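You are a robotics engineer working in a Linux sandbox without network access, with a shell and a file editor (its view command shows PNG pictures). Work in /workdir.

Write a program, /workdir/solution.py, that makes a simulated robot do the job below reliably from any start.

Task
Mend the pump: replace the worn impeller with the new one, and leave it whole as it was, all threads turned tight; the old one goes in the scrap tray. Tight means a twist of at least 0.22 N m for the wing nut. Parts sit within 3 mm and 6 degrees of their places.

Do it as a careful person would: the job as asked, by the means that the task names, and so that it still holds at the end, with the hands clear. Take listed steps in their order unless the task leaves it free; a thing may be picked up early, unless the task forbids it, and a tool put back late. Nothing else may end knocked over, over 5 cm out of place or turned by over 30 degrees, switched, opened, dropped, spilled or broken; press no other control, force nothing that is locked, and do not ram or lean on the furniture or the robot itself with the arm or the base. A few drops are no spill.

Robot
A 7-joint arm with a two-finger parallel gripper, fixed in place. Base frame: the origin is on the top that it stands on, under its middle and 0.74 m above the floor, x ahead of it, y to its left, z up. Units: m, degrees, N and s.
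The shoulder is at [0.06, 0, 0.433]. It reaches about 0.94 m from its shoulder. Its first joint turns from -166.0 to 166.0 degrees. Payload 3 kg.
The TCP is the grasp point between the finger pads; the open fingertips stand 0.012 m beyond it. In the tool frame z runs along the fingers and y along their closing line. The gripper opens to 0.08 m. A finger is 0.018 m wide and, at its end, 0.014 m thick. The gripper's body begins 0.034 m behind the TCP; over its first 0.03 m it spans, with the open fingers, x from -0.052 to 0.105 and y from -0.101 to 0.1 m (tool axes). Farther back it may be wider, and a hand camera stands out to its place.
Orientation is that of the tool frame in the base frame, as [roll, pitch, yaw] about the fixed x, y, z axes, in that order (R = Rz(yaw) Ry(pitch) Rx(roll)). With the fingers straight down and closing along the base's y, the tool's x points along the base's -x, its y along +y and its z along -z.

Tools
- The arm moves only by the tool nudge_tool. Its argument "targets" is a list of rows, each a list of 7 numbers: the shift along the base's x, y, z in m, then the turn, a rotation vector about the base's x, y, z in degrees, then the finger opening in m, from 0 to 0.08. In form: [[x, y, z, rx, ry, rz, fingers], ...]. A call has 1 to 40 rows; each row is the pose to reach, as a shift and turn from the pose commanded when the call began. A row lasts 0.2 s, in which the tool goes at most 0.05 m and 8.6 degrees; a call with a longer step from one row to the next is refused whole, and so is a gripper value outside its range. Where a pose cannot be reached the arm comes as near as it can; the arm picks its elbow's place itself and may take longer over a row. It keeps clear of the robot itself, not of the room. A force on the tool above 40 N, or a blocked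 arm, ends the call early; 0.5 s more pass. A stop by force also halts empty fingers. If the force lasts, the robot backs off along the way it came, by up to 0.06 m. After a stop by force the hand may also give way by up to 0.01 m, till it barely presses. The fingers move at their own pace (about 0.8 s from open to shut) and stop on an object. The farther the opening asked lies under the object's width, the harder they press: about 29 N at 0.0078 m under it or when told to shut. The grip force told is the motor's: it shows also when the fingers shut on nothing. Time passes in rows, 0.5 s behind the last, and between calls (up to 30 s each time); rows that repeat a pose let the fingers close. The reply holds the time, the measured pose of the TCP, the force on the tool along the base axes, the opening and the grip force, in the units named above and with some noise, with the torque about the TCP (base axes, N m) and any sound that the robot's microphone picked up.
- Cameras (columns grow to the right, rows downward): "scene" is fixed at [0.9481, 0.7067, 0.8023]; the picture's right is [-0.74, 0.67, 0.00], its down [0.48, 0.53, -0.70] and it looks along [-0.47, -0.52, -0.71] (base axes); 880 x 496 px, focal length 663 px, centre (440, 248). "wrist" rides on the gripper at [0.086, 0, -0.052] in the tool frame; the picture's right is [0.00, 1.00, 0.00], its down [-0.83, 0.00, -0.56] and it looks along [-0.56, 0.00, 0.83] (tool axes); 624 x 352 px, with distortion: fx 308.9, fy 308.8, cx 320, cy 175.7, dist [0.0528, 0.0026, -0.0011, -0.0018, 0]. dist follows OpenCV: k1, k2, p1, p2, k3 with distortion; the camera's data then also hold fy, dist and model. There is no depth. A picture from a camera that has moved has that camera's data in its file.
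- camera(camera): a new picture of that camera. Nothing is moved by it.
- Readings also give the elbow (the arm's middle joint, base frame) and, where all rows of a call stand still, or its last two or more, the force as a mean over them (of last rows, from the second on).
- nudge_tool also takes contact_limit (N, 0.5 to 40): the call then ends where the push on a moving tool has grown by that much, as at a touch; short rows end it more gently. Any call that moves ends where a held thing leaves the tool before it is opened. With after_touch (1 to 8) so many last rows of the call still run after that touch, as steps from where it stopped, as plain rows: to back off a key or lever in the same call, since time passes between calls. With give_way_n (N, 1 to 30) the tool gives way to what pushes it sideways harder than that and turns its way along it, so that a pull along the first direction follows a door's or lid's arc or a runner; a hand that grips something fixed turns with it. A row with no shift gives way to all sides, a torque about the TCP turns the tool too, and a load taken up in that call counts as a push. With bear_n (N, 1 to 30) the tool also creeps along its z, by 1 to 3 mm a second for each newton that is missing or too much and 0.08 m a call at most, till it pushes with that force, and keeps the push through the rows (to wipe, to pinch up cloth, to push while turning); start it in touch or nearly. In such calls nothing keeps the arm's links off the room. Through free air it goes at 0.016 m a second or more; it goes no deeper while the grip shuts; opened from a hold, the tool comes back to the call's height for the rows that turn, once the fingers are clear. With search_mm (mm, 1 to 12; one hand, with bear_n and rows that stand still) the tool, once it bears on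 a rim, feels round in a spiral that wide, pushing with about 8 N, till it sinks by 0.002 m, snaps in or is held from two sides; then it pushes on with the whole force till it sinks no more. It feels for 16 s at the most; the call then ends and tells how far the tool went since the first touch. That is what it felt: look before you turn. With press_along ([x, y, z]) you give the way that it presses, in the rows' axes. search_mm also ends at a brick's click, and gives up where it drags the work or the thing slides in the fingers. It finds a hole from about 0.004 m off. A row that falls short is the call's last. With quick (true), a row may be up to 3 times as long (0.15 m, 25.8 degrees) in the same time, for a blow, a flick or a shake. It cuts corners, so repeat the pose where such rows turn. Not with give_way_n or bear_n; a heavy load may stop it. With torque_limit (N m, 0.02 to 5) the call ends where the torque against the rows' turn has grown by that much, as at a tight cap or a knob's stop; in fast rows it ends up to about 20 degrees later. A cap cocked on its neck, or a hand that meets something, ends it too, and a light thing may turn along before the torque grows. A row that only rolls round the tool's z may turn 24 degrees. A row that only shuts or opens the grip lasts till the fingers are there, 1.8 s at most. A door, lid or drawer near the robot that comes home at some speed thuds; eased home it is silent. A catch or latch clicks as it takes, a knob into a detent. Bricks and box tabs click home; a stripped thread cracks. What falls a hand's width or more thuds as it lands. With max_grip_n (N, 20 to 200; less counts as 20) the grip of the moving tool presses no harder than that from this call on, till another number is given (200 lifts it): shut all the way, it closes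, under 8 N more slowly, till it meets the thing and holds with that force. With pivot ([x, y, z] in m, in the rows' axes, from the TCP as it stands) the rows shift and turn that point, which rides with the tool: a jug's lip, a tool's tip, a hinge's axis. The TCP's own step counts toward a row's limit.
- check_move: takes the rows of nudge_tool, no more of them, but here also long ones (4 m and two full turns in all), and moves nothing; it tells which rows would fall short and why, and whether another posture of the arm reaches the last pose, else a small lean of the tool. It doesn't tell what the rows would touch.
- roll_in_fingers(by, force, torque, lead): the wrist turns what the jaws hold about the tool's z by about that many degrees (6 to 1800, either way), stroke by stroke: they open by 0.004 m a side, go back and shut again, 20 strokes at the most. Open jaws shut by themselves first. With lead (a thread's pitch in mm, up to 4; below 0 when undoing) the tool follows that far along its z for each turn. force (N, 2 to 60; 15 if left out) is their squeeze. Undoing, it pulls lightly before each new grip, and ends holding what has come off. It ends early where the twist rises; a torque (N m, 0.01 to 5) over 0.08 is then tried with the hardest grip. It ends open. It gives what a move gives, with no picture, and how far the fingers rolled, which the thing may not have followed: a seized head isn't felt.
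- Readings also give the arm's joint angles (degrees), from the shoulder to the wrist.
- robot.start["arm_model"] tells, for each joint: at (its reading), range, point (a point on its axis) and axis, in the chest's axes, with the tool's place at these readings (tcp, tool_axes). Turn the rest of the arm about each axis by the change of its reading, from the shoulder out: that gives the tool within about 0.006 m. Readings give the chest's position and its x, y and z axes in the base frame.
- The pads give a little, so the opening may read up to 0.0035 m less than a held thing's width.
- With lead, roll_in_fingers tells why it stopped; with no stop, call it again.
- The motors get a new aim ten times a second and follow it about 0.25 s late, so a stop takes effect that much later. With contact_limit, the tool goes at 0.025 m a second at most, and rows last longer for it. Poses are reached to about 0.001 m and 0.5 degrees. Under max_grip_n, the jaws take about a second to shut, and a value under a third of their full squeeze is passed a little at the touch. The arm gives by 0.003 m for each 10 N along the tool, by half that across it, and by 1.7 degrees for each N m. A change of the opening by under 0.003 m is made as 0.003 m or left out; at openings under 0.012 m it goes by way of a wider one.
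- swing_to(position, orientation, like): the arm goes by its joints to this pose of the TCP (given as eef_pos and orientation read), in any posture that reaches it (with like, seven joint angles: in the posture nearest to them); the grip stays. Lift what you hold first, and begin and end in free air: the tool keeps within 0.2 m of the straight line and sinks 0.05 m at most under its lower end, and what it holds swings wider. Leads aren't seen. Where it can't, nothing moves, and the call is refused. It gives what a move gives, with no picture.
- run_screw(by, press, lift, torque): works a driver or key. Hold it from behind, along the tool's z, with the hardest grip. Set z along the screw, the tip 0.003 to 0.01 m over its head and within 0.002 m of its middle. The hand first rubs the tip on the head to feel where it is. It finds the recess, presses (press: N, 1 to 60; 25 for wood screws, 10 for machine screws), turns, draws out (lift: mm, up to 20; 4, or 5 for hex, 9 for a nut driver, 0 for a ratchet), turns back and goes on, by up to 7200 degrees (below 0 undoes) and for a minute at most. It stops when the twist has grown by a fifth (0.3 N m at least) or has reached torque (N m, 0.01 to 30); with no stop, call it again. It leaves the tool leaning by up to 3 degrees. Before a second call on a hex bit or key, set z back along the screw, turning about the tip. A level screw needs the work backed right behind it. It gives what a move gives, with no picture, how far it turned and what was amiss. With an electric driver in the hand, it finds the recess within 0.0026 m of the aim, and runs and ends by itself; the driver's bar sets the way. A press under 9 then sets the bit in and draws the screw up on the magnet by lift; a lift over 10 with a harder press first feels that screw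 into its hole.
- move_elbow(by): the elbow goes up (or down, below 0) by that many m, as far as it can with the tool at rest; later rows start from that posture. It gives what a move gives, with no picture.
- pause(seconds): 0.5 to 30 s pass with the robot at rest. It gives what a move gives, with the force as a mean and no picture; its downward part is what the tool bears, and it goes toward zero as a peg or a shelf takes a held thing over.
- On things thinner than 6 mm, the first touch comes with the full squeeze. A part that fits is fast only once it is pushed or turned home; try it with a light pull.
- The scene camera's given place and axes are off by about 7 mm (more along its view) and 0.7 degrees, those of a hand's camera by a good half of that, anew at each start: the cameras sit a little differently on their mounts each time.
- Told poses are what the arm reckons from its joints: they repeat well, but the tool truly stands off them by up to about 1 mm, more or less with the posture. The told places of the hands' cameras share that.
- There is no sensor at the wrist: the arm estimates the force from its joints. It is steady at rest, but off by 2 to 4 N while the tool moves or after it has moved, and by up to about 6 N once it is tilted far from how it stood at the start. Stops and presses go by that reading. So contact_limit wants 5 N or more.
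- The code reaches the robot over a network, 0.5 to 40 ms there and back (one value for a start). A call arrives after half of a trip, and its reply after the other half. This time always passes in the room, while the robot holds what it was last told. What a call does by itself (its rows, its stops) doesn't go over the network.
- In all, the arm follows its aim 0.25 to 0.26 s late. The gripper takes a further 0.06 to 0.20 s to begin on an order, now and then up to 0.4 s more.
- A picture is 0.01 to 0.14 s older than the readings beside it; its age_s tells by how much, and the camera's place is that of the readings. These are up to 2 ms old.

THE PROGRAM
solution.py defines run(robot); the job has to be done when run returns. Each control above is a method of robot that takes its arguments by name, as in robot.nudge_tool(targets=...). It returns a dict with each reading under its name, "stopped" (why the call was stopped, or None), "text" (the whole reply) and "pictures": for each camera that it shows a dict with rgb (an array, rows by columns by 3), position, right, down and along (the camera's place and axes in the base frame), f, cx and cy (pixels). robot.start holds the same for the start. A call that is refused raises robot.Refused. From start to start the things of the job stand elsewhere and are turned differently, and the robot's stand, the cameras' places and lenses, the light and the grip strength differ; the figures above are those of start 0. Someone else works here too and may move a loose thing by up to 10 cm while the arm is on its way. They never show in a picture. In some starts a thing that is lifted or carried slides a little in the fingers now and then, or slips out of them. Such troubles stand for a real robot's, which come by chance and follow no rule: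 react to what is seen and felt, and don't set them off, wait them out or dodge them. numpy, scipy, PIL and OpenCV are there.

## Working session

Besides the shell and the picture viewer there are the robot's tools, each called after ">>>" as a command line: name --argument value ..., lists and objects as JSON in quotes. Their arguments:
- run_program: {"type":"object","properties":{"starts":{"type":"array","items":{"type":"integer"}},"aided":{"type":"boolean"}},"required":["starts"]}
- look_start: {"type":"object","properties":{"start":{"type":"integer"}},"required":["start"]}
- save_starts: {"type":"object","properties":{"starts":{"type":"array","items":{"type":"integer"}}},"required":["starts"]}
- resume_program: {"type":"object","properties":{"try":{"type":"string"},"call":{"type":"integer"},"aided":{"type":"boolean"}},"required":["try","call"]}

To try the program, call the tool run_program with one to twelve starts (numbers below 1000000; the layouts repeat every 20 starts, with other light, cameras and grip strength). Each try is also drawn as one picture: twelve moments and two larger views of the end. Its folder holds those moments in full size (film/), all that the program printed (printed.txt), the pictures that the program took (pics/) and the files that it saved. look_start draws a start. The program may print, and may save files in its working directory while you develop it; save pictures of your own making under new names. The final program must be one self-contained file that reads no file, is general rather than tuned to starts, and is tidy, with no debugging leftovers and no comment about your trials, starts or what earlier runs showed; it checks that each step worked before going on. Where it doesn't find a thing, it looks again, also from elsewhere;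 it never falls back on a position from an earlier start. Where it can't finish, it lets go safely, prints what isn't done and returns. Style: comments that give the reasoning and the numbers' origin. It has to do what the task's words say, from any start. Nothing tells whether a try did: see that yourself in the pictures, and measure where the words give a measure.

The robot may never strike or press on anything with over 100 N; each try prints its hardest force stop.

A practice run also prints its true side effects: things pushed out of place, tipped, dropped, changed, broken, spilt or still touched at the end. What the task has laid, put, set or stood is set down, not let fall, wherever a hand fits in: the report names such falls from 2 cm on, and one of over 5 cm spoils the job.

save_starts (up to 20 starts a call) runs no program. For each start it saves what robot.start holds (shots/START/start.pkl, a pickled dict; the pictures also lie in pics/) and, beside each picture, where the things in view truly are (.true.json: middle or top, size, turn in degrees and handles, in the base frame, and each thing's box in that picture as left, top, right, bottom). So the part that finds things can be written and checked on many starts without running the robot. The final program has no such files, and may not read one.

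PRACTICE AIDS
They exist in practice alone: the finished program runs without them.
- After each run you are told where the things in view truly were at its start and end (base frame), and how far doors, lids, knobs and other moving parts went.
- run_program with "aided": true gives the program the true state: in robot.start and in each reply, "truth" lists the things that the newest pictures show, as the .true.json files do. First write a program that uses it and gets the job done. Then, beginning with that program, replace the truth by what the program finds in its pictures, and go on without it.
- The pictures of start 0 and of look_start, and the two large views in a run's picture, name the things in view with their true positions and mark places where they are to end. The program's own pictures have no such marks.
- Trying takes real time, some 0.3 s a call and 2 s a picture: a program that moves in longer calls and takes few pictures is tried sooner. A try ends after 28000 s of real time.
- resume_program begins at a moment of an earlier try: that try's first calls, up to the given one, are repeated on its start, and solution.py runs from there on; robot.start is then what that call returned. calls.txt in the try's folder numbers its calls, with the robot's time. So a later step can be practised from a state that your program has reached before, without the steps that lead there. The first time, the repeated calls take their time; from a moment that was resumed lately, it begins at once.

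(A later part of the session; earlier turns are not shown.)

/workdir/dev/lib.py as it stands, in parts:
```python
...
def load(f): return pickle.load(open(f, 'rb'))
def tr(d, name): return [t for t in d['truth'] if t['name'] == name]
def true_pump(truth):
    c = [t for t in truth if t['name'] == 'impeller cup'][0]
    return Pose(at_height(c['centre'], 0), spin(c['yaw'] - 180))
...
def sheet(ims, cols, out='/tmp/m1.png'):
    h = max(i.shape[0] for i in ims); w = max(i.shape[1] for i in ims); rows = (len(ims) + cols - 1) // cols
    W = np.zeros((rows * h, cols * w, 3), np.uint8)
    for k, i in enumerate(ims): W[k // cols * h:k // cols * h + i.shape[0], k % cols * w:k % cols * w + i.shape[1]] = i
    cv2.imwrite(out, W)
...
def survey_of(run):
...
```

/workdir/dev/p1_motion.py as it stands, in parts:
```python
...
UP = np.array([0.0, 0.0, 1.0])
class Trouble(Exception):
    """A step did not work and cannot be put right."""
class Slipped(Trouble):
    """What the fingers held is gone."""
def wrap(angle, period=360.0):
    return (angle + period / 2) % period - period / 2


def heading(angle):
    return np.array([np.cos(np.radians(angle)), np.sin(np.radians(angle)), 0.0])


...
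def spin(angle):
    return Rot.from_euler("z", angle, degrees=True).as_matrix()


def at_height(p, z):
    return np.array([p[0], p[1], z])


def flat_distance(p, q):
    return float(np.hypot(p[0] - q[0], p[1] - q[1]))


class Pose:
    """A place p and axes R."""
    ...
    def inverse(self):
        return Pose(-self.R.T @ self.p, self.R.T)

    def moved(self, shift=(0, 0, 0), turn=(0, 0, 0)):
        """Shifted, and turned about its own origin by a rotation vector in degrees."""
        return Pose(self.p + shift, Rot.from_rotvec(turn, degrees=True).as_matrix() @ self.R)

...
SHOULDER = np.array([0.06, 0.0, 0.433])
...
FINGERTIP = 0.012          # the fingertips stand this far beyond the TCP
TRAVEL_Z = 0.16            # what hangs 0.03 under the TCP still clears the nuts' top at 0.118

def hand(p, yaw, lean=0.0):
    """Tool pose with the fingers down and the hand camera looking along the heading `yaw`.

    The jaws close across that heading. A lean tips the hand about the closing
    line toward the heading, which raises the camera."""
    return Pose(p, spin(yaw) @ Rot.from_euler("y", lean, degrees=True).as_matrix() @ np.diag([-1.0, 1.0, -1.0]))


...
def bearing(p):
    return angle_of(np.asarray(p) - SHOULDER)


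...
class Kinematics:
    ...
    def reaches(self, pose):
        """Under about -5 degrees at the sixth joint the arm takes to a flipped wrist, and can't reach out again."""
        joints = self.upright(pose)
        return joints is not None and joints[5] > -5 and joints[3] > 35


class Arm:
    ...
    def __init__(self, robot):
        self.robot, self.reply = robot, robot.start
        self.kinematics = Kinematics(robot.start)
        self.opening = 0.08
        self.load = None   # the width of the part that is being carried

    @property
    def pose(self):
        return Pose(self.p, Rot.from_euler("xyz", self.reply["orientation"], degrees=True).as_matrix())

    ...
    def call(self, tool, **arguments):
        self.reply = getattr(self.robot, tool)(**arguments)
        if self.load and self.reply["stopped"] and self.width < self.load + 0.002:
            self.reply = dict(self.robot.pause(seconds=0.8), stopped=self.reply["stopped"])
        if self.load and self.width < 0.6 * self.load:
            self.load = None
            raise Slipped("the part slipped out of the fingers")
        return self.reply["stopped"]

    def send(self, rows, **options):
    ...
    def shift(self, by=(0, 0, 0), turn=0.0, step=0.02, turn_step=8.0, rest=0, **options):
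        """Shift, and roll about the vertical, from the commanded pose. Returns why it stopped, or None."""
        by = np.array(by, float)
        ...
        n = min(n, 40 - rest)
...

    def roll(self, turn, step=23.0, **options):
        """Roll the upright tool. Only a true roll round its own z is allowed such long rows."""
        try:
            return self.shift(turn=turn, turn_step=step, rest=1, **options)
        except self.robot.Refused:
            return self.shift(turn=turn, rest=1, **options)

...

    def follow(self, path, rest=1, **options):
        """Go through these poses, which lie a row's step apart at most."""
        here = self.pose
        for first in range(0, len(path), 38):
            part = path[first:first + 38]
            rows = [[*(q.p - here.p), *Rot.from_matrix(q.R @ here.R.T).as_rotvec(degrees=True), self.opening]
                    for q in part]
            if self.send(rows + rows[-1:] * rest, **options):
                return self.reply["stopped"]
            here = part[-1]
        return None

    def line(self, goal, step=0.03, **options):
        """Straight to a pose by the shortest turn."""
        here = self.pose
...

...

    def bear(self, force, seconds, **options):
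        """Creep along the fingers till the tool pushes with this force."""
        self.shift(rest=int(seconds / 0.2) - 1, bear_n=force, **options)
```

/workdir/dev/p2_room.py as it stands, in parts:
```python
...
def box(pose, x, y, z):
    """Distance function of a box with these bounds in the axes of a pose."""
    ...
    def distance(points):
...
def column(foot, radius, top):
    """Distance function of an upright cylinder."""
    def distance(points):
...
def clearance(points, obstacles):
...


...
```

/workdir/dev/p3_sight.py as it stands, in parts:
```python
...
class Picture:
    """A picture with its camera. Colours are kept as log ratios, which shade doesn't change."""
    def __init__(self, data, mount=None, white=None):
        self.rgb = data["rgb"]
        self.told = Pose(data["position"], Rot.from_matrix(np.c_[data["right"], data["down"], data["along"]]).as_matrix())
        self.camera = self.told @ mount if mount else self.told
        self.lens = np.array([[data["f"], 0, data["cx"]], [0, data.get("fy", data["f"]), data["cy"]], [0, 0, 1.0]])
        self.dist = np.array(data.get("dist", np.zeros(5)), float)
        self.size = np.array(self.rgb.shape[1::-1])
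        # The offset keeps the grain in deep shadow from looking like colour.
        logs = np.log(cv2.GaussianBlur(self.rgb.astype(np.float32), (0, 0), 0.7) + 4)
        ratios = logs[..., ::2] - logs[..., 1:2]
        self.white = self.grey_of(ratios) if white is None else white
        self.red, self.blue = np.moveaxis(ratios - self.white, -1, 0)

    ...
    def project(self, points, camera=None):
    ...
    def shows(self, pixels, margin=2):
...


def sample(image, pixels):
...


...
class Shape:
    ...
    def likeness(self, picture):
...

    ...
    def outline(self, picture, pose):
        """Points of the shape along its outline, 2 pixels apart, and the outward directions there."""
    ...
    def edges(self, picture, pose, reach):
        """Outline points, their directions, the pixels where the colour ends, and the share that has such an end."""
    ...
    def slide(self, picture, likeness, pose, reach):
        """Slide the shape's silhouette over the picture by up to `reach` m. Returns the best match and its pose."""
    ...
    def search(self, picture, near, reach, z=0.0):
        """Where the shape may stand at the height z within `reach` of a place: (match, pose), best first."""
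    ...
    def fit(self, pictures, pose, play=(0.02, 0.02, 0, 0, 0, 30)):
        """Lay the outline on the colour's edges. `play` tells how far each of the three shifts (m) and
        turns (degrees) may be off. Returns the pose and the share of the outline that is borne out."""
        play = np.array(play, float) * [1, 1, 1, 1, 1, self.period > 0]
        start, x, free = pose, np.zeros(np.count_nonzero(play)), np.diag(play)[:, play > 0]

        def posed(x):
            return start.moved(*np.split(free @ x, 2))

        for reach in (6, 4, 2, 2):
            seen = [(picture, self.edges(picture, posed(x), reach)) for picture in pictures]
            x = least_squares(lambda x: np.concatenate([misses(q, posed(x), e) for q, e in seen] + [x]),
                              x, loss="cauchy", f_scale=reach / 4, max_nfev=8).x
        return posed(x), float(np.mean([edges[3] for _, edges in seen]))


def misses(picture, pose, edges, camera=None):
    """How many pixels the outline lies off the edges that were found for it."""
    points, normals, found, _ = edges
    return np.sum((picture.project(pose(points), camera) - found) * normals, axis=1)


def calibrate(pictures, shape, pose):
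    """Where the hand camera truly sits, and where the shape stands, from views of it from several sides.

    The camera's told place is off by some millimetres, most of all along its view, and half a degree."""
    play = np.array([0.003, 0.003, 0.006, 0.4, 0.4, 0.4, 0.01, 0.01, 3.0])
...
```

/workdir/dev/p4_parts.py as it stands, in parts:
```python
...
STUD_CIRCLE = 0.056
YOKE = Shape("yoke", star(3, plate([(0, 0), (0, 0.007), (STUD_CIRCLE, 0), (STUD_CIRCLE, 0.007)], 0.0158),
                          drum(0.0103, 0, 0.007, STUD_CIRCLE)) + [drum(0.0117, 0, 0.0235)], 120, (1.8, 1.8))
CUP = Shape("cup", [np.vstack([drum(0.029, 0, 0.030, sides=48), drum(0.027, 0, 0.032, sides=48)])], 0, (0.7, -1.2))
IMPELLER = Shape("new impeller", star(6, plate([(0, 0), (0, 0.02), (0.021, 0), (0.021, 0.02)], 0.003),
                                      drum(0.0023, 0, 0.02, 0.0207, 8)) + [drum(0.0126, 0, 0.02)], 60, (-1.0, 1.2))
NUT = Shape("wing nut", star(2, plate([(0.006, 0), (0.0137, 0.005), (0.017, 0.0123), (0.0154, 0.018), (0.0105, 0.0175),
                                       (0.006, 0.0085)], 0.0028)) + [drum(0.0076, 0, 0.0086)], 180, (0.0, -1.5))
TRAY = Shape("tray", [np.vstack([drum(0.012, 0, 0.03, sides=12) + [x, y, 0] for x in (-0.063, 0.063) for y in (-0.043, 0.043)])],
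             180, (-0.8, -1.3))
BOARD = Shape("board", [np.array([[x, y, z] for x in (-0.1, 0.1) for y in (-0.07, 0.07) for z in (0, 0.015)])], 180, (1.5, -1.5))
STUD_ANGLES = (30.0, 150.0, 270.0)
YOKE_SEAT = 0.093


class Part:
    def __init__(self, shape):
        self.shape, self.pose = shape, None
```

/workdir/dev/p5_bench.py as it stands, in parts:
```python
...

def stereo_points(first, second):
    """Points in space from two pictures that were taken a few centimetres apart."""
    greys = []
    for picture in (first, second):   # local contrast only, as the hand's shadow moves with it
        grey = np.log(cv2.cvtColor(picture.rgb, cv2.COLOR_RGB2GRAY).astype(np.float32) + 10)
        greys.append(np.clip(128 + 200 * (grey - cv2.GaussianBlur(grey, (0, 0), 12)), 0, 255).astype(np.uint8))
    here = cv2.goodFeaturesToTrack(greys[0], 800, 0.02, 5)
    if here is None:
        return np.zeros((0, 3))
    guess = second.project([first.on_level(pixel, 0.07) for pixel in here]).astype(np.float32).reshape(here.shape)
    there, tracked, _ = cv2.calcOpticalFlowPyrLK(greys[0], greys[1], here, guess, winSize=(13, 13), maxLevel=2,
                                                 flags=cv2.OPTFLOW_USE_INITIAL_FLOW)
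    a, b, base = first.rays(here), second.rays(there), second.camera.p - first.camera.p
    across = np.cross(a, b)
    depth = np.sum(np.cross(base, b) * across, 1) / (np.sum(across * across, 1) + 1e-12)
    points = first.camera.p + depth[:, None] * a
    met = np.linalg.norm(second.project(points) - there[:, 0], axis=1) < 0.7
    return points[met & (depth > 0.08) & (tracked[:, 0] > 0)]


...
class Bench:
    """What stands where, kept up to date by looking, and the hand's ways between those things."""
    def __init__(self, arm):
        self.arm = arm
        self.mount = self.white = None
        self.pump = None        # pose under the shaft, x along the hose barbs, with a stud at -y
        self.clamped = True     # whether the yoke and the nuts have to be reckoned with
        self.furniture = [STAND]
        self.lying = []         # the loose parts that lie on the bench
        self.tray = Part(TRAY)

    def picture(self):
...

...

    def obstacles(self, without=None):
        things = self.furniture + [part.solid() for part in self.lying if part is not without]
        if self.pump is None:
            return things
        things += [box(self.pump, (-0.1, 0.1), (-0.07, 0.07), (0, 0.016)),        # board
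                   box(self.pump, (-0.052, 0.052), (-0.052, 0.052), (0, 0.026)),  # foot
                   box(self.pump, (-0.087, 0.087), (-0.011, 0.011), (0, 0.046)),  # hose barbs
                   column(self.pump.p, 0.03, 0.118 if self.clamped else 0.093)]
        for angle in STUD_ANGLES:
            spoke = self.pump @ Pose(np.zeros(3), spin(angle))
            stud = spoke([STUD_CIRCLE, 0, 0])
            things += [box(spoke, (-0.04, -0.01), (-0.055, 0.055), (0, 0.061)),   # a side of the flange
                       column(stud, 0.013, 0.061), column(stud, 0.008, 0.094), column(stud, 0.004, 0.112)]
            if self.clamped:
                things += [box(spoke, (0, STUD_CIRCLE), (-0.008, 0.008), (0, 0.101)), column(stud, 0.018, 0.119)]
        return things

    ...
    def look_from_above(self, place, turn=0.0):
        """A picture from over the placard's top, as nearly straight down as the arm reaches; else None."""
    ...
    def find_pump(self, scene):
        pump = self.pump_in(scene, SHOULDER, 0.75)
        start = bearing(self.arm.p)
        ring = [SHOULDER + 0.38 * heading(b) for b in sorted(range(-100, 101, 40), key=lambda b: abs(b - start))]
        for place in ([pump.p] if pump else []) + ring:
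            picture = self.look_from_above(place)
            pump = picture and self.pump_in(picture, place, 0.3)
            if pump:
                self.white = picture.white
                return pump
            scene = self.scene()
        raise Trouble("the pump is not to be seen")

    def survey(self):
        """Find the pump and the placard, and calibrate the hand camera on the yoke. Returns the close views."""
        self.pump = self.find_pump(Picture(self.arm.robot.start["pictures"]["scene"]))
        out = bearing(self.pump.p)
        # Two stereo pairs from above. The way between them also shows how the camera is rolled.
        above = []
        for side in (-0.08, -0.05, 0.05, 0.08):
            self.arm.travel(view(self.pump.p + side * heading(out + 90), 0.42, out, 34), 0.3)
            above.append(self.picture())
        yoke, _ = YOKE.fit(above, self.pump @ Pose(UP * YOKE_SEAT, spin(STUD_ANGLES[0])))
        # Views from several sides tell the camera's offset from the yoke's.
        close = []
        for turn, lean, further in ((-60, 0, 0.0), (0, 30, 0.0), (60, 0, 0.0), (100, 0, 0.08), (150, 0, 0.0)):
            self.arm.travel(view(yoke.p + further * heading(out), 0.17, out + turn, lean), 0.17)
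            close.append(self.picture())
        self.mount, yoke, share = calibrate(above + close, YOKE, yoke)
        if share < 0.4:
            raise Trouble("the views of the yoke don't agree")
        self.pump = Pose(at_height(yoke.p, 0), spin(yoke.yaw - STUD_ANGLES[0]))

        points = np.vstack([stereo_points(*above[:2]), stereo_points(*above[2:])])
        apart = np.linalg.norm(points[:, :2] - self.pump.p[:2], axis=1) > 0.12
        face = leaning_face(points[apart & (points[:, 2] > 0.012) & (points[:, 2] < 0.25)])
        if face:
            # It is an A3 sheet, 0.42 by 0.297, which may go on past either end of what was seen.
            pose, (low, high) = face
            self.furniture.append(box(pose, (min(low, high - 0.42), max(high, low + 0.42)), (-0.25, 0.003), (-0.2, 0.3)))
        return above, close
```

```bash
cd /workdir && for r in 006 007; do echo "=== $r"; sed -n '/^def run/,$p' runs/${r}_start1/solution.py; cut -c1-200 runs/${r}_start1/printed.txt | head -48; done
```

```text
=== 006
def run(robot):
    a = Arm(robot)
    k = Kin(robot.start['arm_model'], np.array([0, 0, 0.433]))
    c = np.array([0.48, 0.07, 0.0])
    a.go(c + [0, 0, 0.25])
    r = robot.check_move(targets=[[0.25, 0, -0.1, 0, 0, 0, 0.05], [0.25, 0, -0.2, 0, 0, 0, 0.05]]); print({kk: v for kk, v in r.items() if kk not in ('pictures', 'truth')})
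    q, e = k.ik(a.p, down(0)); print(q, a.last['joint angles'])
    a.call('swing_to', position=list(a.p), orientation=list(down(0).as_euler('xyz', degrees=True)), like=list(q)); a.show('swung'); print(a.last['joint angles'])
    r = robot.check_move(targets=[[0.25, 0, -0.1, 0, 0, 0, 0.05], [0.25, 0, -0.2, 0, 0, 0, 0.05]]); print(r['text'])
    r = robot.check_move(targets=[[-0.28, 0, -0.0, 0, 0, 0, 0.05], [-0.28, 0, -0.235, 0, 0, 0, 0.05]]); print(r['text'])
    yp = np.array([0.6603, -0.0492, 0])
    over(a, yp, 0, 0.15, 0.05)
    a.go(yp + [0, 0, 0.021], hold=1); grip(a, 0, max_grip_n=40); a.show('yoke')
    over(a, c, 0, 0.16)
    a.go(c + [0, 0, 0.137], down(0), hold=1); a.show(); a.pic('y0')
    rel(a, [0, 0, -0.03], step=0.002, contact_limit=8); a.show('down'); a.pic('y1')
    for i in range(2):
        rel(a, [0, 0, -0.0015], hold=1); a.show('push')
    grip(a, 0.05); rel(a, [0, 0, 0.04], hold=1); a.pic('y2')
    print(truth(a, 'yoke', 'wrist'))
    p = np.array([0.6803, 0.1102, 0.014])
    over(a, p, 0, 0.15, 0.044)
    a.go(p, hold=1); grip(a, 0); a.show('nut'); a.pic('n0')
    n = c + [0, -0.056, 0]
    over(a, n, 150, 0.15)
    a.go(n + [0, 0, 0.131], down(150), hold=1); a.show(); a.pic('n1')
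    rel(a, [0, 0, -0.016], step=0.001, contact_limit=7); a.show('down'); a.pic('n2')
    print(truth(a, 'nut', 'wrist'))
    rel(a, [0, 0, -0.002], hold=1); a.show('push')
    for i in range(18):
        roll(a, -180, -0.0005, step=23 if i < 10 else 6, hold=1, **({'torque_limit': 0.3} if i >= 10 else {})); a.show(f'roll{i}')
        if a.last['stopped']: break
        if i < 2:
            rel(a, [0, 0, 0.004], hold=1); a.show('pull'); rel(a, [0, 0, -0.004])
            print(truth(a, 'nut', 'wrist'))
        if i == 1: rel(a, [0, 0, 0.0015])
        grip(a, 0.044); roll(a, 180, step=23); grip(a, 0)
    print(truth(a, 'nut', 'wrist'))
    for i in range(14):
        roll(a, -2, hold=3); a.show('more')
    print(truth(a, 'nut', 'wrist'))
    grip(a, 0.044); rel(a, [0, 0, 0.04], hold=1); a.pic('n3')
{'stopped': None, 'text': 'would fall short: row 1, 2 (row 1: joint 5, 6 at its end (1 is at the shoulder); short by 0.148 m and 1.0 degrees; another posture of the arm reaches the last pose)', 'would
[ 8.48269599e+00  2.92591137e+01 -1.42335492e-03  1.49248420e+02
 -1.09602366e-03  1.48964729e+00  8.48510227e+00] [-15.4, 45.8, 34.4, 124.0, 118.9, -28.2, -147.2]
swung t 416.4 p [0.4745, 0.0524, 0.0807] o [-177.3, 2.6, -147.2] F [2.9, -2.5, 4.2] T [0.36, 0.29, -0.01] w 0.0575 ff 0.1 STOP the force on the tool passed its limit at 65 N (the readings
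[-15.4, 44.9, 34.0, 125.3, 113.0, -27.0, -139.7]
would fall short: row 1, 2 (row 1: joint 5, 6 at its end (1 is at the shoulder); short by 0.133 m and 0.0 degrees; another posture of the arm reaches the last pose)
would fall short: row 1, 2 (row 1: the arm would meet the robot's body; short by 0.067 m and 0.0 degrees; no clear posture reaches the last pose from here; it does with the tool turned by [-8.0, 13.0,
yoke t 420.7 p [0.5645, 0.0018, 0.1162] o [-177.6, 3.2, -158.0] F [0.7, -1.0, 0.1] T [0.19, 0.07, -0.03] w 0.0 ff 29.2 
 t 423.7 p [0.4796, 0.071, 0.1364] o [179.6, -0.1, -179.8] F [-1.1, 0.0, 0.2] T [0.08, 0.04, 0.06] w 0.0 ff 28.8 
down t 427.2 p [0.4798, 0.0704, 0.1071] o [179.6, -0.1, -179.8] F [0.9, -0.6, -0.2] T [0.18, 0.2, -0.02] w 0.0 ff 28.9 
push t 428.1 p [0.4798, 0.0703, 0.1058] o [179.6, -0.1, -179.8] F [0.9, 0.2, 0.1] T [0.14, 0.12, 0.0] w 0.0 ff 29.6 
push t 429.1 p [0.4801, 0.0702, 0.1046] o [179.6, -0.1, -179.8] F [0.8, 0.2, -0.3] T [-0.03, 0.2, -0.07] w 0.0 ff 29.1 
[('clamp yoke', [0.661, -0.063, 0.012], -180.0, 0)]
nut t 434.9 p [0.5217, 0.0787, 0.1309] o [179.6, 1.2, -179.9] F [0.5, 0.1, -0.1] T [0.2, 0.18, -0.17] w 0.0 ff 29.4 
 t 438.6 p [0.4981, 0.0485, 0.1415] o [-178.5, 1.4, -108.8] F [0.0, -0.9, 1.0] T [0.19, 0.09, -0.03] w 0.0 ff 29.3 
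down t 442.4 p [0.4982, 0.048, 0.1256] o [-178.5, 1.4, -108.9] F [-0.8, -0.3, 0.1] T [0.07, -0.07, 0.04] w 0.0 ff 29.8 
[('wing nut', [0.68, 0.049, 0.009], 23.0, 0), ('wing nut', [0.68, 0.11, 0.009], 23.0, 0), ('wing nut', [0.68, 0.17, 0.009], 23.0, 0)]
push t 443.3 p [0.4983, 0.0478, 0.1228] o [-178.5, 1.4, -108.9] F [-0.6, 0.1, 0.5] T [-0.04, 0.02, 0.11] w 0.0 ff 29.6 
roll0 t 446.4 p [0.4983, 0.0487, 0.123] o [-178.8, 1.6, 71.4] F [-0.2, -0.4, -1.5] T [0.16, 0.0, -0.03] w 0.0 ff 29.8 
pull t 447.4 p [0.4973, 0.0482, 0.1263] o [-178.8, 1.6, 71.4] F [-0.1, -0.6, -1.5] T [0.12, -0.07, -0.08] w 0.0 ff 29.2 
[('wing nut', [0.68, 0.049, 0.009], 23.0, 0), ('wing nut', [0.68, 0.11, 0.009], 23.0, 0), ('wing nut', [0.68, 0.17, 0.009], 23.0, 0)]
roll1 t 456.5 p [0.498, 0.0481, 0.1218] o [-178.8, 1.4, 71.1] F [0.6, -0.3, -1.2] T [0.02, -0.05, -0.05] w 0.0 ff 27.5 
pull t 457.4 p [0.4977, 0.0483, 0.1259] o [-178.8, 1.4, 71.1] F [0.1, -1.5, -1.0] T [0.14, 0.2, -0.04] w 0.0 ff 28.1 
[('wing nut', [0.68, 0.049, 0.009], 23.0, 0), ('wing nut', [0.68, 0.11, 0.009], 23.0, 0), ('wing nut', [0.68, 0.17, 0.009], 23.0, 0)]
roll2 t 467.2 p [0.4981, 0.0486, 0.1229] o [-179.0, 1.4, 71.3] F [0.4, 0.0, -0.5] T [0.0, -0.09, 0.03] w 0.0 ff 26.5 
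roll3 t 474.9 p [0.4976, 0.0487, 0.1223] o [-178.7, 1.8, 71.2] F [0.4, -1.3, 0.1] T [0.13, 0.01, 0.07] w 0.0 ff 29.4 
roll4 t 484.4 p [0.4983, 0.0488, 0.1227] o [-178.7, 1.5, 71.3] F [0.5, -0.9, -0.1] T [0.12, 0.05, -0.09] w 0.0 ff 26.7 
roll5 t 491.8 p [0.4976, 0.0485, 0.1214] o [-178.6, 1.7, 71.0] F [-0.1, 0.1, -0.2] T [0.02, -0.01, -0.05] w 0.0 ff 19.7 
roll6 t 499.0 p [0.4973, 0.0488, 0.1212] o [-178.6, 1.7, 71.3] F [1.3, -0.2, -0.7] T [0.1, 0.1, -0.01] w 0.0 ff 29.5 
roll7 t 505.4 p [0.4844, 0.0535, 0.1199] o [-177.7, 0.0, -22.6] F [0.1, -0.2, 0.3] T [-0.12, 0.05, 0.11] w 0.0 ff 21.6 
roll8 t 512.8 p [0.4844, 0.0538, 0.1194] o [-178.0, 0.2, -22.4] F [0.0, 1.2, 0.5] T [-0.18, 0.02, -0.07] w 0.0 ff 27.4 
roll9 t 519.9 p [0.4843, 0.054, 0.119] o [-177.9, 0.5, -22.4] F [1.3, -0.9, -0.7] T [0.2, 0.1, -0.14] w 0.0 ff 29.0 
roll10 t 531.0 p [0.4847, 0.054, 0.1187] o [-177.8, 0.3, -22.5] F [0.6, 0.0, 0.2] T [0.06, -0.06, -0.09] w 0.0 ff 29.2 
roll11 t 542.1 p [0.4848, 0.0536, 0.1183] o [-177.9, 0.5, -22.4] F [-0.4, -1.1, 0.4] T [0.01, 0.07, -0.2] w 0.0 ff 26.9 
roll12 t 553.6 p [0.4847, 0.0537, 0.1177] o [-177.9, 0.4, -22.6] F [0.4, -0.1, 0.3] T [0.07, 0.11, 0.02] w 0.0 ff 29.2 
roll13 t 565.6 p [0.484, 0.0535, 0.1169] o [-177.9, 0.3, -22.6] F [1.4, -0.3, -0.2] T [0.04, 0.17, 0.06] w 0.0 ff 28.4 
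roll14 t 576.7 p [0.4842, 0.0534, 0.1165] o [-178.1, 0.1, -22.5] F [0.0, -0.7, -1.1] T [0.03, 0.02, 0.19] w 0.0 ff 29.2 
roll15 t 588.3 p [0.4846, 0.0539, 0.1164] o [-177.9, 0.4, -22.4] F [0.7, -1.1, -0.4] T [0.2, 0.11, 0.0] w 0.0 ff 29.1 
roll16 t 600.6 p [0.4844, 0.0537, 0.1153] o [-177.8, 0.4, -22.5] F [1.6, 0.0, 0.3] T [0.03, -0.02, 0.06] w 0.0 ff 28.7 
roll17 t 612.0 p [0.4847, 0.0528, 0.1156] o [-177.9, 0.2, -22.5] F [0.3, -1.6, 0.4] T [0.22, 0.17, 0.09] w 0.0 ff 29.3 
[('wing nut', [0.68, 0.049, 0.009], 23.0, 0), ('wing nut', [0.68, 0.11, 0.009], 23.0, 0), ('wing nut', [0.68, 0.17, 0.009], 23.0, 0)]
more t 618.0 p [0.4844, 0.0539, 0.1146] o [-177.9, 0.0, 155.7] F [0.3, -0.2, 0.0] T [0.07, 0.07, 0.02] w 0.0 ff 28.1 
more t 619.3 p [0.4843, 0.0539, 0.1145] o [-177.9, 0.0, 153.8] F [0.5, -0.3, 0.6] T [0.09, 0.02, -0.11] w 0.0 ff 27.4 
more t 620.6 p [0.4844, 0.0538, 0.1146] o [-177.9, 0.0, 151.5] F [1.7, -0.1, 0.3] T [-0.04, 0.26, 0.1] w 0.0 ff 27.8 
more t 622.0 p [0.4845, 0.0538, 0.1146] o [-177.9, 0.0, 149.5] F [1.4, 0.0, 0.4] T [0.04, 0.02, 0.18] w 0.0 ff 27.4 
more t 623.3 p [0.4843, 0.0537, 0.1145] o [-177.9, 0.0, 147.8] F [1.9, -0.3, -0.8] T [-0.15, 0.25, -0.03] w 0.0 ff 28.1 
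more t 624.6 p [0.4844, 0.0536, 0.1146] o [-177.9, 0.0, 145.5] F [0.0, -0.9, 0.1] T [0.01, 0.11, 0.0] w 0.0 ff 27.6 
more t 625.9 p [0.4843, 0.0535, 0.1145] o [-177.9, 0.0, 143.6] F [0.2, -0.5, -1.4] T [0.01, 0.05, 0.05] w 0.0 ff 28.1 
=== 007
def run(robot):
    a = Arm(robot)
    n = np.array([0.4797, 0.014, 0])
    for off in ([0.003, 0, 0], [0, 0.002, 0], [0.0012, 0, 0], [0, 0, 0]):
        a.go(n + off + [0, 0, 0.130], down(180), hold=1); a.go(n + off + [0, 0, 0.128], down(180), hold=1)
        rel(a, [0, 0, -0.014], step=0.002, contact_limit=7); a.show(f'down {off}')
        rel(a, [0, 0, -0.002], hold=2); a.show('push'); nut(a)
        if off[0] or off[1]: rel(a, [0, 0, 0.012], hold=1); a.show('up')
    for i in range(16):
        roll(a, -180, -0.0005, step=23 if i < 9 else 10, hold=0, **({'torque_limit': 0.3} if i >= 9 else {}))
        if i < 3 or i > 9: a.show(f'roll{i}')
        if a.last['stopped']: break
        if i < 1:
            rel(a, [0, 0, 0.004], hold=2); a.show('pull'); 
            if a.last['contact_force'][2] > -3: print('not on'); return
            rel(a, [0, 0, -0.003])
            nut(a)
        grip(a, 0.044); roll(a, 180, step=23); grip(a, 0)
    nut(a)
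    for i in range(22):
        roll(a, -2, hold=2); a.show('more')
        if i % 5 == 4: nut(a)
    grip(a, 0.044); rel(a, [0, 0, 0.04], hold=1); nut(a)
down [0.003, 0, 0] [482.3, 13.5, 125.1] yaw -180.0 F [1.3, -2.6, 0.5] Tz -0.02 w 14.1 stopped in row 4: the force on the tool changed by as much as was asked; the commanded pose now lies on the row's 
push [482.5, 13.6, 125.1] yaw -180.0 F [0.22, -2.75, 5.88] Tz -0.02 w 14.1
[('wing nut', [0.483, 0.014, 0.12], -22.0, 1)]
up [482.2, 13.8, 134.6] yaw -180.0 F [0.4, -0.5, -0.8] Tz -0.13 w 14.1
down [0, 0.002, 0] [479.6, 16.1, 124.8] yaw -180.0 F [1.0, -0.3, 0.8] Tz -0.11 w 14.1 stopped in row 3: the force on the tool changed by as much as was asked; the commanded pose now lies on the row's 
push [479.8, 16.2, 124.8] yaw -180.0 F [-0.11, -0.43, 6.53] Tz -0.11 w 14.1
[('wing nut', [0.481, 0.016, 0.121], -22.0, 1)]
up [479.4, 16.5, 134.7] yaw -180.0 F [1.7, 0.5, -0.9] Tz -0.1 w 14.1
down [0.0012, 0, 0] [480.9, 13.5, 124.6] yaw -180.0 F [0.2, 0.2, -0.3] Tz -0.04 w 14.1 stopped in row 3: the force on the tool changed by as much as was asked; the commanded pose now lies on the row's
push [480.0, 13.7, 123.5] yaw -180.0 F [-2.25, 0.16, 3.76] Tz -0.01 w 14.1
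[('wing nut', [0.481, 0.014, 0.119], -22.0, 1)]
up [481.5, 13.6, 134.3] yaw -180.0 F [-0.4, -0.3, -1.9] Tz -0.09 w 14.1
down [0, 0, 0] [479.2, 14.0, 120.0] yaw 179.9 F [-0.5, -1.3, 1.3] Tz -0.17 w 14.1 stopped in row 6: the force on the tool changed by as much as was asked; the commanded pose now lies on the row's line
push [479.2, 14.0, 120.0] yaw 179.9 F [-2.13, -1.5, 7.39] Tz -0.17 w 14.1
[('wing nut', [0.48, 0.014, 0.115], -22.0, 0)]
roll0 [480.6, 14.1, 119.2] yaw 0.2 F [1.4, -2.1, 4.9] Tz -0.05 w 14.1
pull [480.6, 14.0, 119.2] yaw 0.3 F [5.33, -1.17, -6.29] Tz -0.05 w 14.1
[('wing nut', [0.48, 0.014, 0.115], 158.0, 0)]
roll1 [480.4, 14.1, 117.7] yaw -0.6 F [5.1, -1.5, -0.8] Tz -0.06 w 14.1
roll2 [480.5, 14.1, 117.4] yaw -0.2 F [4.5, 0.7, -1.6] Tz -0.14 w 14.1
roll10 [480.3, 14.0, 113.3] yaw -0.4 F [4.0, -0.7, -1.7] Tz 0.0 w 14.1
roll11 [479.9, 13.9, 113.0] yaw 0.0 F [2.1, 2.9, -0.5] Tz 0.13 w 14.3
roll12 [479.5, 14.2, 113.0] yaw 167.9 F [-0.3, 0.1, -0.9] Tz -0.11 w 14.3 stopped in row 3: the torque grew by the amount asked; the commanded pose is now the measured one
[('wing nut', [0.48, 0.014, 0.109], -34.0, 0)]
more [479.5, 14.3, 113.0] yaw 166.2 F [0.23, -0.67, 0.11] Tz 0.06 w 14.3
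more [479.5, 14.3, 113.0] yaw 164.5 F [0.62, -0.96, 0.27] Tz 0.13 w 14.3
more [479.4, 14.3, 113.0] yaw 162.2 F [2.11, 0.02, 0.63] Tz 0.22 w 14.3
more [479.4, 14.3, 113.0] yaw 160.1 F [1.62, 0.25, 0.06] Tz 0.28 w 14.5
more [479.4, 14.4, 113.0] yaw 158.4 F [0.62, 0.37, 0.18] Tz 0.14 w 14.7
[('wing nut', [0.48, 0.014, 0.109], -35.0, 0)]
more [479.3, 14.4, 113.0] yaw 156.3 F [0.84, -0.09, 0.15] Tz 0.11 w 14.7
more [479.3, 14.4, 113.0] yaw 154.3 F [1.06, -0.56, -0.2] Tz 0.01 w 14.7
more [479.3, 14.5, 113.0] yaw 152.1 F [0.65, -1.28, -0.31] Tz 0.06 w 14.9
more [479.1, 14.4, 112.9] yaw 150.1 F [0.6, -0.58, -0.77] Tz 0.14 w 14.9
more [479.1, 14.4, 112.9] yaw 148.1 F [0.46, -0.02, -0.92] Tz 0.02 w 14.9
[('wing nut', [0.48, 0.014, 0.109], -35.0, 0)]
more [479.3, 14.3, 112.9] yaw 146.2 F [-1.44, 2.09, 0.67] Tz 0.1 w 14.9
more [479.5, 14.2, 112.9] yaw 144.2 F [-0.41, -0.17, -0.22] Tz -0.05 w 14.9
more [479.4, 14.3, 112.9] yaw 142.1 F [0.2, -0.78, -0.39] Tz -0.07 w 14.9
more [479.5, 14.3, 112.8] yaw 140.1 F [-0.3, -0.4, -0.64] Tz -0.01 w 14.9
more [479.5, 14.2, 112.8] yaw 137.8 F [0.83, 0.18, -0.44] Tz 0.02 w 14.9
[('wing nut', [0.48, 0.014, 0.109], -35.0, 0)]
more [479.5, 14.2, 112.8] yaw 135.9 F [0.32, -1.49, -0.11] Tz -0.15 w 14.7
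more [479.5, 14.3, 112.8] yaw 133.6 F [-0.07, -2.0, 0.41] Tz 0.0 w 14.7
more [479.5, 14.3, 112.8] yaw 131.9 F [0.16, -0.58, -0.35] Tz -0.07 w 14.7
more [479.5, 14.3, 112.8] yaw 129.9 F [-0.44, -0.2, -0.18] Tz -0.08 w 14.5
more [479.6, 14.2, 112.8] yaw 127.8 F [0.2, -0.1, -0.36] Tz -0.19 w 14.3
[('wing nut', [0.48, 0.014, 0.109], -35.0, 0)]
```

```bash
cd /workdir && python - <<'E'
import re
s=open('dev/p3_sight.py').read()
s=s.replace('''        ratios = logs[..., ::2] - logs[..., 1:2]
''','''        self.logs, ratios = logs, logs[..., ::2] - logs[..., 1:2]
''')
s=s.replace('''        return posed(x), float(np.mean([edges[3] for _, edges in seen]))
''','''        return posed(x), float(np.mean([edges[3] for _, edges in seen]))

    def turned(self, pictures, pose):
        """The pose turned about its axis so that the outline crosses the most contrast, of whatever colour."""
        def contrast(picture, pose):
            points, normals = self.outline(picture, pose)
            pixels = picture.project(pose(points))[:, None] + np.arange(-2, 2.1)[:, None] * normals[:, None]
            profile = sample(picture.logs, pixels) if len(points) else np.zeros((1, 5, 3))
            return np.minimum(np.linalg.norm(profile[:, 2:] - profile[:, :-2], axis=-1).max(1), 0.5).mean()

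        poses = [pose.moved(turn=UP * turn) for turn in np.arange(-self.period / 2, self.period / 2, 2.0)]
        return max(poses, key=lambda pose: sum(contrast(picture, pose) for picture in pictures))
''')
open('dev/p3_sight.py','w').write(s)
E
cat > /tmp/t1.py <<'E'
exec(open('/workdir/dev/lib.py').read())
import time
for s in range(12):
    m,w,P,q,pics,ds,share=survey_of(f'011_start{s}')
    pump=Pose(at_height(q.p,0),spin(q.yaw-30)); t=time.time()
    out=[]
    for a in STUD_ANGLES:
        n=pump@Pose(STUD_CIRCLE*heading(a)+UP*0.1, spin(41))
        out.append(round(wrap(NUT.turned(pics[4:],n).yaw-P.yaw,180),1))
    print(s,out,[round(wrap(x['yaw']-P.yaw,180)) for x in tr(ds[0],'wing nut')],round(time.time()-t,1))
m,w,P,q,pics,ds,share=survey_of('011_start1')
pump=Pose(at_height(q.p,0),spin(q.yaw-30))
for f in ('004_start1/w0','004_start1/w1','004_start1/w2','005_start1/o0'):
    pic=Picture(load(f'/workdir/runs/{f}.pkl')['pic'],m,w)
    print(f, wrap(IMPELLER.turned([pic],pump@Pose(UP*0.066,spin(13))).yaw,60))
E
python /tmp/t1.py
```

```text
0 [-3.0, 1.0, 1.0] [0, 0, 0] 0.5
1 [1.1, 1.1, 1.1] [0, 0, 0] 0.5
2 [2.9, -1.1, -1.1] [0, 0, 0] 0.5
3 [-1.0, -1.0, -1.0] [0, 0, 0] 0.5
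4 [-0.9, 1.1, 1.1] [0, 0, 0] 0.5
5 [1.1, -0.9, -0.9] [0, 0, 0] 0.5
6 [-1.1, 0.9, -1.1] [0, 0, 0] 0.5
7 [1.0, 1.0, -1.0] [0, 0, 0] 0.5
8 [-2.9, 1.1, -0.9] [0, 0, 0] 0.5
9 [-1.1, -3.1, -1.1] [0, 0, 0] 0.5
10 [-0.7, 1.3, -0.7] [0, 0, 0] 0.5
11 [-1.0, -1.0, -1.0] [0, 0, 0] 0.5
004_start1/w0 1.1198006523820858
004_start1/w1 1.1198006523820858
004_start1/w2 -0.8801993476179142
005_start1/o0 -0.8801993476179142
```

```bash
cd /workdir && python - <<'E'
s=open('dev/p1_motion.py').read()
s=s.replace('''TRAVEL_Z = 0.16 ''','''STIFFNESS = 3300.0         # N/m along the tool: it gives 0.003 m for each 10 N
TRAVEL_Z = 0.16 ''')
s=s.replace('''        self.load = None   # the width of the part that is being carried
''','''        self.carrying = False
''')
s=s.replace('''        self.reply = getattr(self.robot, tool)(**arguments)
        if self.load and self.reply["stopped"] and self.width < self.load + 0.002:
            self.reply = dict(self.robot.pause(seconds=0.8), stopped=self.reply["stopped"])
        if self.load and self.width < 0.6 * self.load:
            self.load = None
            raise Slipped("the part slipped out of the fingers")
        return self.reply["stopped"]
''','''        self.reply = getattr(self.robot, tool)(**arguments)
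        if self.carrying and self.reply["stopped"]:   # if it was for a loss, the jaws are still closing
            self.reply = dict(self.robot.pause(seconds=0.8), stopped=self.reply["stopped"])
        if self.carrying and self.width < 0.0015:
            self.carrying = False
            raise Slipped("the part slipped out of the fingers")
        return self.reply["stopped"]
''')
a=s.index('    def roll(self'); b=s.index('    def follow(self')
s=s[:a]+'''    def roll(self, turn, pitch=0.0, step=23.0, **options):
        """Roll the upright tool, following a thread's pitch. Only a true roll is allowed such long rows."""
        try:
            return self.shift(UP * pitch * turn / 360, turn, turn_step=step, rest=1, **options)
        except self.robot.Refused:
            return self.shift(UP * pitch * turn / 360, turn, rest=1, **options)

    def jaws(self, opening):
        self.opening, self.carrying = opening, False
        self.shift(max_grip_n=200)

'''+s[b:]
a=s.index('    def bear(self')
s=s[:a]+'''    def feel_to(self, goal, step=0.003):
        """Slowly to a pose. False where a touch ends the way; as the force reading jitters, it has to come twice."""
        for _ in range(4):
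            before = self.p
            if not self.line(goal, step, contact_limit=7):
                return True
            if np.linalg.norm(self.p - before) < 0.0015:
                break
        return False

    def lower(self, z):
        """Straight down till the tool touches, to the height z at most. True if it touched."""
        return not self.feel_to(Pose(at_height(self.p, z), self.pose.R), 0.002)

    def press(self, force):
        """From a touch, push down with about this force till the tool sinks no more, and ease off."""
        give, sunk = force / STIFFNESS, force / STIFFNESS
        for _ in range(8):
            z = self.p[2]
            self.shift(-UP * sunk, step=0.002, rest=1)
            sunk = z - self.p[2]
            if sunk < 0.0005:
                break
        self.shift(UP * max(give - sunk, 0), rest=1)

    def twist(self, readings=6):
        """The torque about the vertical at rest. One reading scatters by 0.08 N m."""
        total = 0.0
        for _ in range(readings):
            self.call("pause", seconds=0.5)
            total += self.reply["torque"][2]
        return total / readings
'''
open('dev/p1_motion.py','w').write(s)

s=open('dev/p4_parts.py').read()
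a=s.index('STUD_ANGLES =')
s=s[:a]+'''STUD_ANGLES = (30.0, 150.0, 270.0)
# Heights over the bench at which the parts' feet stand on the pump.
CUP_SEAT, IMPELLER_SEAT, YOKE_SEAT, NUT_SEAT = 0.060, 0.066, 0.093, 0.100
TRAY_FLOOR = 0.004


class Part:
    """A thing of the job, how the jaws take it, and where it is.

    They hold it `width` apart, come round it `opening` apart with the TCP `grip_z` over its foot,
    and hold it true when the hand's yaw against its own is one of `yaws`."""

    def __init__(self, name, shape, width=None, opening=None, grip_z=None, yaws=()):
        self.name, self.shape = name, shape
        self.width, self.opening, self.grip_z, self.yaws = width, opening, grip_z, yaws
        self.pose = None      # of its foot, where it stood last
        self.seat = None      # the same on the pump
        self.in_hand = None   # the same in tool axes, while it is held

    def grip(self, yaw, lean=0.0):
        return hand(self.pose.p + UP * self.grip_z, yaw, lean)

    def solids(self):
        p, shape = self.pose.p, self.shape
        if shape is TRAY:
            return [box(self.pose @ Pose(np.zeros(3), spin(angle)), (half - 0.004, half), (-across, across), (0, 0.03))
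                    for angle, half, across in ((0, 0.075, 0.055), (90, 0.055, 0.075), (180, 0.075, 0.055), (270, 0.055, 0.075))]
        if shape is YOKE:
            return [box(self.pose @ Pose(np.zeros(3), spin(angle)), (0, shape.radius), (-0.01, 0.01), (0, 0.008))
                    for angle in (0, 120, 240)] + [column(p, 0.012, p[2] + shape.height)]
        return [column(p, shape.radius, p[2] + shape.height)]


def wing_nut(name):
    """Held by two flats of its eight-sided hub, with the fingertips 0.002 over its foot."""
    return Part(name, NUT, 0.0141, 0.042, 0.014, (-22.5, 22.5, 157.5, 202.5))


def impeller(name):
    """Held on two vanes a side."""
    return Part(name, IMPELLER, 0.0449, 0.06, 0.017, range(30, 360, 60))
'''
open('dev/p4_parts.py','w').write(s)

s=open('dev/p5_bench.py').read()
s=s.replace('''        self.lying = []         # the loose parts that lie on the bench
        self.tray = Part(TRAY)
''','''        self.lying = []         # the loose things that lie on the bench
        self.tray = Part("scrap tray", TRAY)
''')
s=s.replace('''[part.solid() for part in self.lying if part is not without]''','''[solid for part in self.lying if part is not without for solid in part.solids()]''')
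s=s.replace('''                return pump
            scene = self.scene()
''','''                return pump
''')
s+='''
    # -- keeping track of loose things

    def on_bench(self, p):
        """Whether a place is on the bench's free top, not on the board or among the furniture."""
        x, y, _ = self.pump.inverse()(p)
        return (abs(x) > 0.1 or abs(y) > 0.07) and y < BENCH_EDGE and clearance(p + UP * 0.005, self.furniture) > 0

    def sighted(self, part, picture, near, reach):
        """Whether the picture shows the part within `reach` of a place. If so, its pose is brought up to date."""
        shape = part.shape
        others = [other.pose.p for other in self.lying if other is not part and other.shape is shape]

        def candidates():
            if part.pose is not None:
                yield shape.slide(picture, shape.likeness(picture), part.pose, 0.004)
            yield from shape.search(picture, near, reach)

        for score, pose in candidates():
            if score > 0.6 and self.on_bench(pose.p) and all(flat_distance(pose.p, p) > 0.012 for p in others):
                pose, share = shape.fit([picture], pose)
                if share > 0.5:
                    if part.pose is not None and shape.period:   # of the turns that look alike, the least
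                        turn = pose.yaw - part.pose.yaw
                        pose = pose.moved(turn=UP * (wrap(turn, shape.period) - turn))
                    part.pose = pose
                    return True
        return False

    def recheck(self, picture):
        """Someone else works here too: follow the things in this picture that have been moved."""
        for part in self.lying:
            if picture.shows(picture.project(part.pose(part.shape.corners))).all():
                self.sighted(part, picture, part.pose.p, 0.12)

    def locate(self, part, near, pictures=()):
        """Find a part anywhere on the bench: in these pictures, else by looking from ever more places."""
        if not any(self.sighted(part, picture, near, 0.45) for picture in pictures):
            out = bearing(self.pump.p)
            round_pump = [self.pump([x, y, 0]) for x, y in ((0.2, 0), (-0.18, 0), (0, -0.15), (0, 0.12), (0.35, 0),
                                                            (-0.2, 0.12), (-0.2, -0.15), (0.2, -0.2))]
            for place, turn in [(near, 0), (near, 90)] + [(p, turn) for turn in (0, 90) for p in round_pump]:
                picture = self.look_from_above(place, turn)
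                if picture and self.sighted(part, picture, place, 0.3):
                    break
            else:
                if not self.sighted(part, self.scene(), near, 0.45):
                    raise Trouble(f"the {part.name} is not to be seen")
        if part not in self.lying:
            self.lying.append(part)

    def free_spot(self, part, waiting=()):
        """The most open place on the bench where the upright hand reaches. Larger parts that wait choose first."""
        spots = self.pump(np.array([[x, y, 0] for x in np.arange(-0.15, 0.4, 0.01) for y in np.arange(-0.2, BENCH_EDGE, 0.01)]))
        reach = np.linalg.norm((spots - SHOULDER)[:, :2], axis=1)
        spots = spots[(reach > 0.42) & (reach < 0.73)]
        things = self.obstacles(part) + [box(self.tray.pose, (-0.075, 0.075), (-0.055, 0.055), (0, 0.03))]
        low, high = (np.min([distance(spots + UP * z) for distance in things], axis=0) for z in (0.003, 0.06))
        low = np.minimum(low, BENCH_EDGE - self.pump.inverse()(spots)[:, 1])
        high = np.min([distance(spots + UP * 0.06) for distance in self.fixtures()], axis=0)
        for chooser in sorted([part, *waiting], key=lambda q: -q.shape.radius):
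            gap = low - chooser.shape.radius
            # The open fingers want 0.025 round it, and the hand 0.11 from what is tall in order to turn.
            best = np.argmax(np.minimum(gap, 0.025) + 0.15 * np.minimum(high, 0.11) + 0.02 * np.minimum(gap, 0.05))
            if chooser is part:
                if gap[best] < 0.003:
                    raise Trouble(f"there is no room for the {part.name} on the bench")
                return spots[best]
            low = np.minimum(low, np.linalg.norm(spots - spots[best], axis=1) - chooser.shape.radius)
'''
s=s.replace('''    def obstacles(self, without=None):
        things = self.furniture + [solid for part in self.lying if part is not without for solid in part.solids()]
        if self.pump is None:
            return things
        things += [''','''    def obstacles(self, without=None):
        return self.fixtures() + [solid for part in self.lying if part is not without for solid in part.solids()]

    def fixtures(self):
        things = self.furniture + [''')
s=s.replace('''        low, high = (np.min([distance(spots + UP * z) for distance in things], axis=0) for z in (0.003, 0.06))
''','''        low = np.min([distance(spots + UP * 0.003) for distance in things], axis=0)
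''')
s=s.replace('''def stereo_points(''','''BENCH_EDGE = 0.165   # the board is screwed down with its middle this far from the bench's front edge


def stereo_points(''',1)
s=s.replace('''            out = bearing(self.pump.p)
            round_pump''','''            round_pump''')
open('dev/p5_bench.py','w').write(s)
E
sed -n '/def fixtures/,/return things/p' dev/p5_bench.py
cat > /tmp/t2.py <<'E'
exec(open('/workdir/dev/lib.py').read())
import time
ims=[]
for s in range(20):
    st=load(f'/workdir/shots/{s}/start.pkl')
    t=json.load(open(glob.glob(f'/workdir/shots/{s}/pics/*scene.true.json')[0])); t=t if isinstance(t,list) else t.get('things',t)
    P=true_pump(t); n=[x for x in t if x['name']=='new impeller'][0]
    b=Bench(None); b.pump=P
    b.tray.pose=P@Pose([0.33,-0.02,0]); new=impeller('n'); new.pose=Pose(at_height(n['centre'],0),spin(n['yaw'])); b.lying=[b.tray,new]
    b.furniture.append(box(P@Pose([0,-0.148,0],Rot.from_euler('x',30,degrees=True).as_matrix()),(-0.21,0.21),(-0.25,0.003),(-0.2,0.3)))
    parts=[wing_nut('a'),wing_nut('b'),wing_nut('c'),Part('y',YOKE),Part('c',CUP),impeller('t')]
    im=np.full((260,360,3),255,np.uint8); f=lambda p:tuple(int(v) for v in (P.inverse()(p)[:2]*[500,-500]+[130,100]))
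    cv2.rectangle(im,f(P([-0.1,-0.07,0])),f(P([0.1,0.07,0])),(0,100,200)); cv2.rectangle(im,f(P([0.255,-0.075,0])),f(P([0.405,0.035,0])),(0,200,200))
    cv2.line(im,f(P([-0.3,0.165,0])),f(P([0.5,0.165,0])),(0,0,0)); cv2.line(im,f(P([-0.21,-0.148,0])),f(P([0.21,-0.148,0])),(99,99,99))
    cv2.circle(im,f(new.pose.p),11,(255,0,0),-1)
    for k,p in enumerate(parts):
        try: p.pose=Pose(b.free_spot(p,parts[k+1:5]))
        except Trouble as e: print(s,e); continue
        b.lying.append(p); cv2.circle(im,f(p.pose.p),int(p.shape.radius*500),[(0,150,0)]*3+[(0,0,255),(0,128,255),(255,0,0)] and ([(0,150,0)]*3+[(0,0,255),(0,128,255),(255,0,0)])[k],2)
    cv2.putText(im,str(s),(5,250),0,0.6,(0,0,0)); ims.append(im)
sheet(ims,5)
E
python /tmp/t2.py
```

```text
    def fixtures(self):
        things = self.furniture + [box(self.pump, (-0.1, 0.1), (-0.07, 0.07), (0, 0.016)),        # board
                   box(self.pump, (-0.052, 0.052), (-0.052, 0.052), (0, 0.026)),  # foot
                   box(self.pump, (-0.087, 0.087), (-0.011, 0.011), (0, 0.046)),  # hose barbs
                   column(self.pump.p, 0.03, 0.118 if self.clamped else 0.093)]
        for angle in STUD_ANGLES:
            spoke = self.pump @ Pose(np.zeros(3), spin(angle))
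            stud = spoke([STUD_CIRCLE, 0, 0])
            things += [box(spoke, (-0.04, -0.01), (-0.055, 0.055), (0, 0.061)),   # a side of the flange
                       column(stud, 0.013, 0.061), column(stud, 0.008, 0.094), column(stud, 0.004, 0.112)]
            if self.clamped:
                things += [box(spoke, (0, STUD_CIRCLE), (-0.008, 0.008), (0, 0.101)), column(stud, 0.018, 0.119)]
        return things
```

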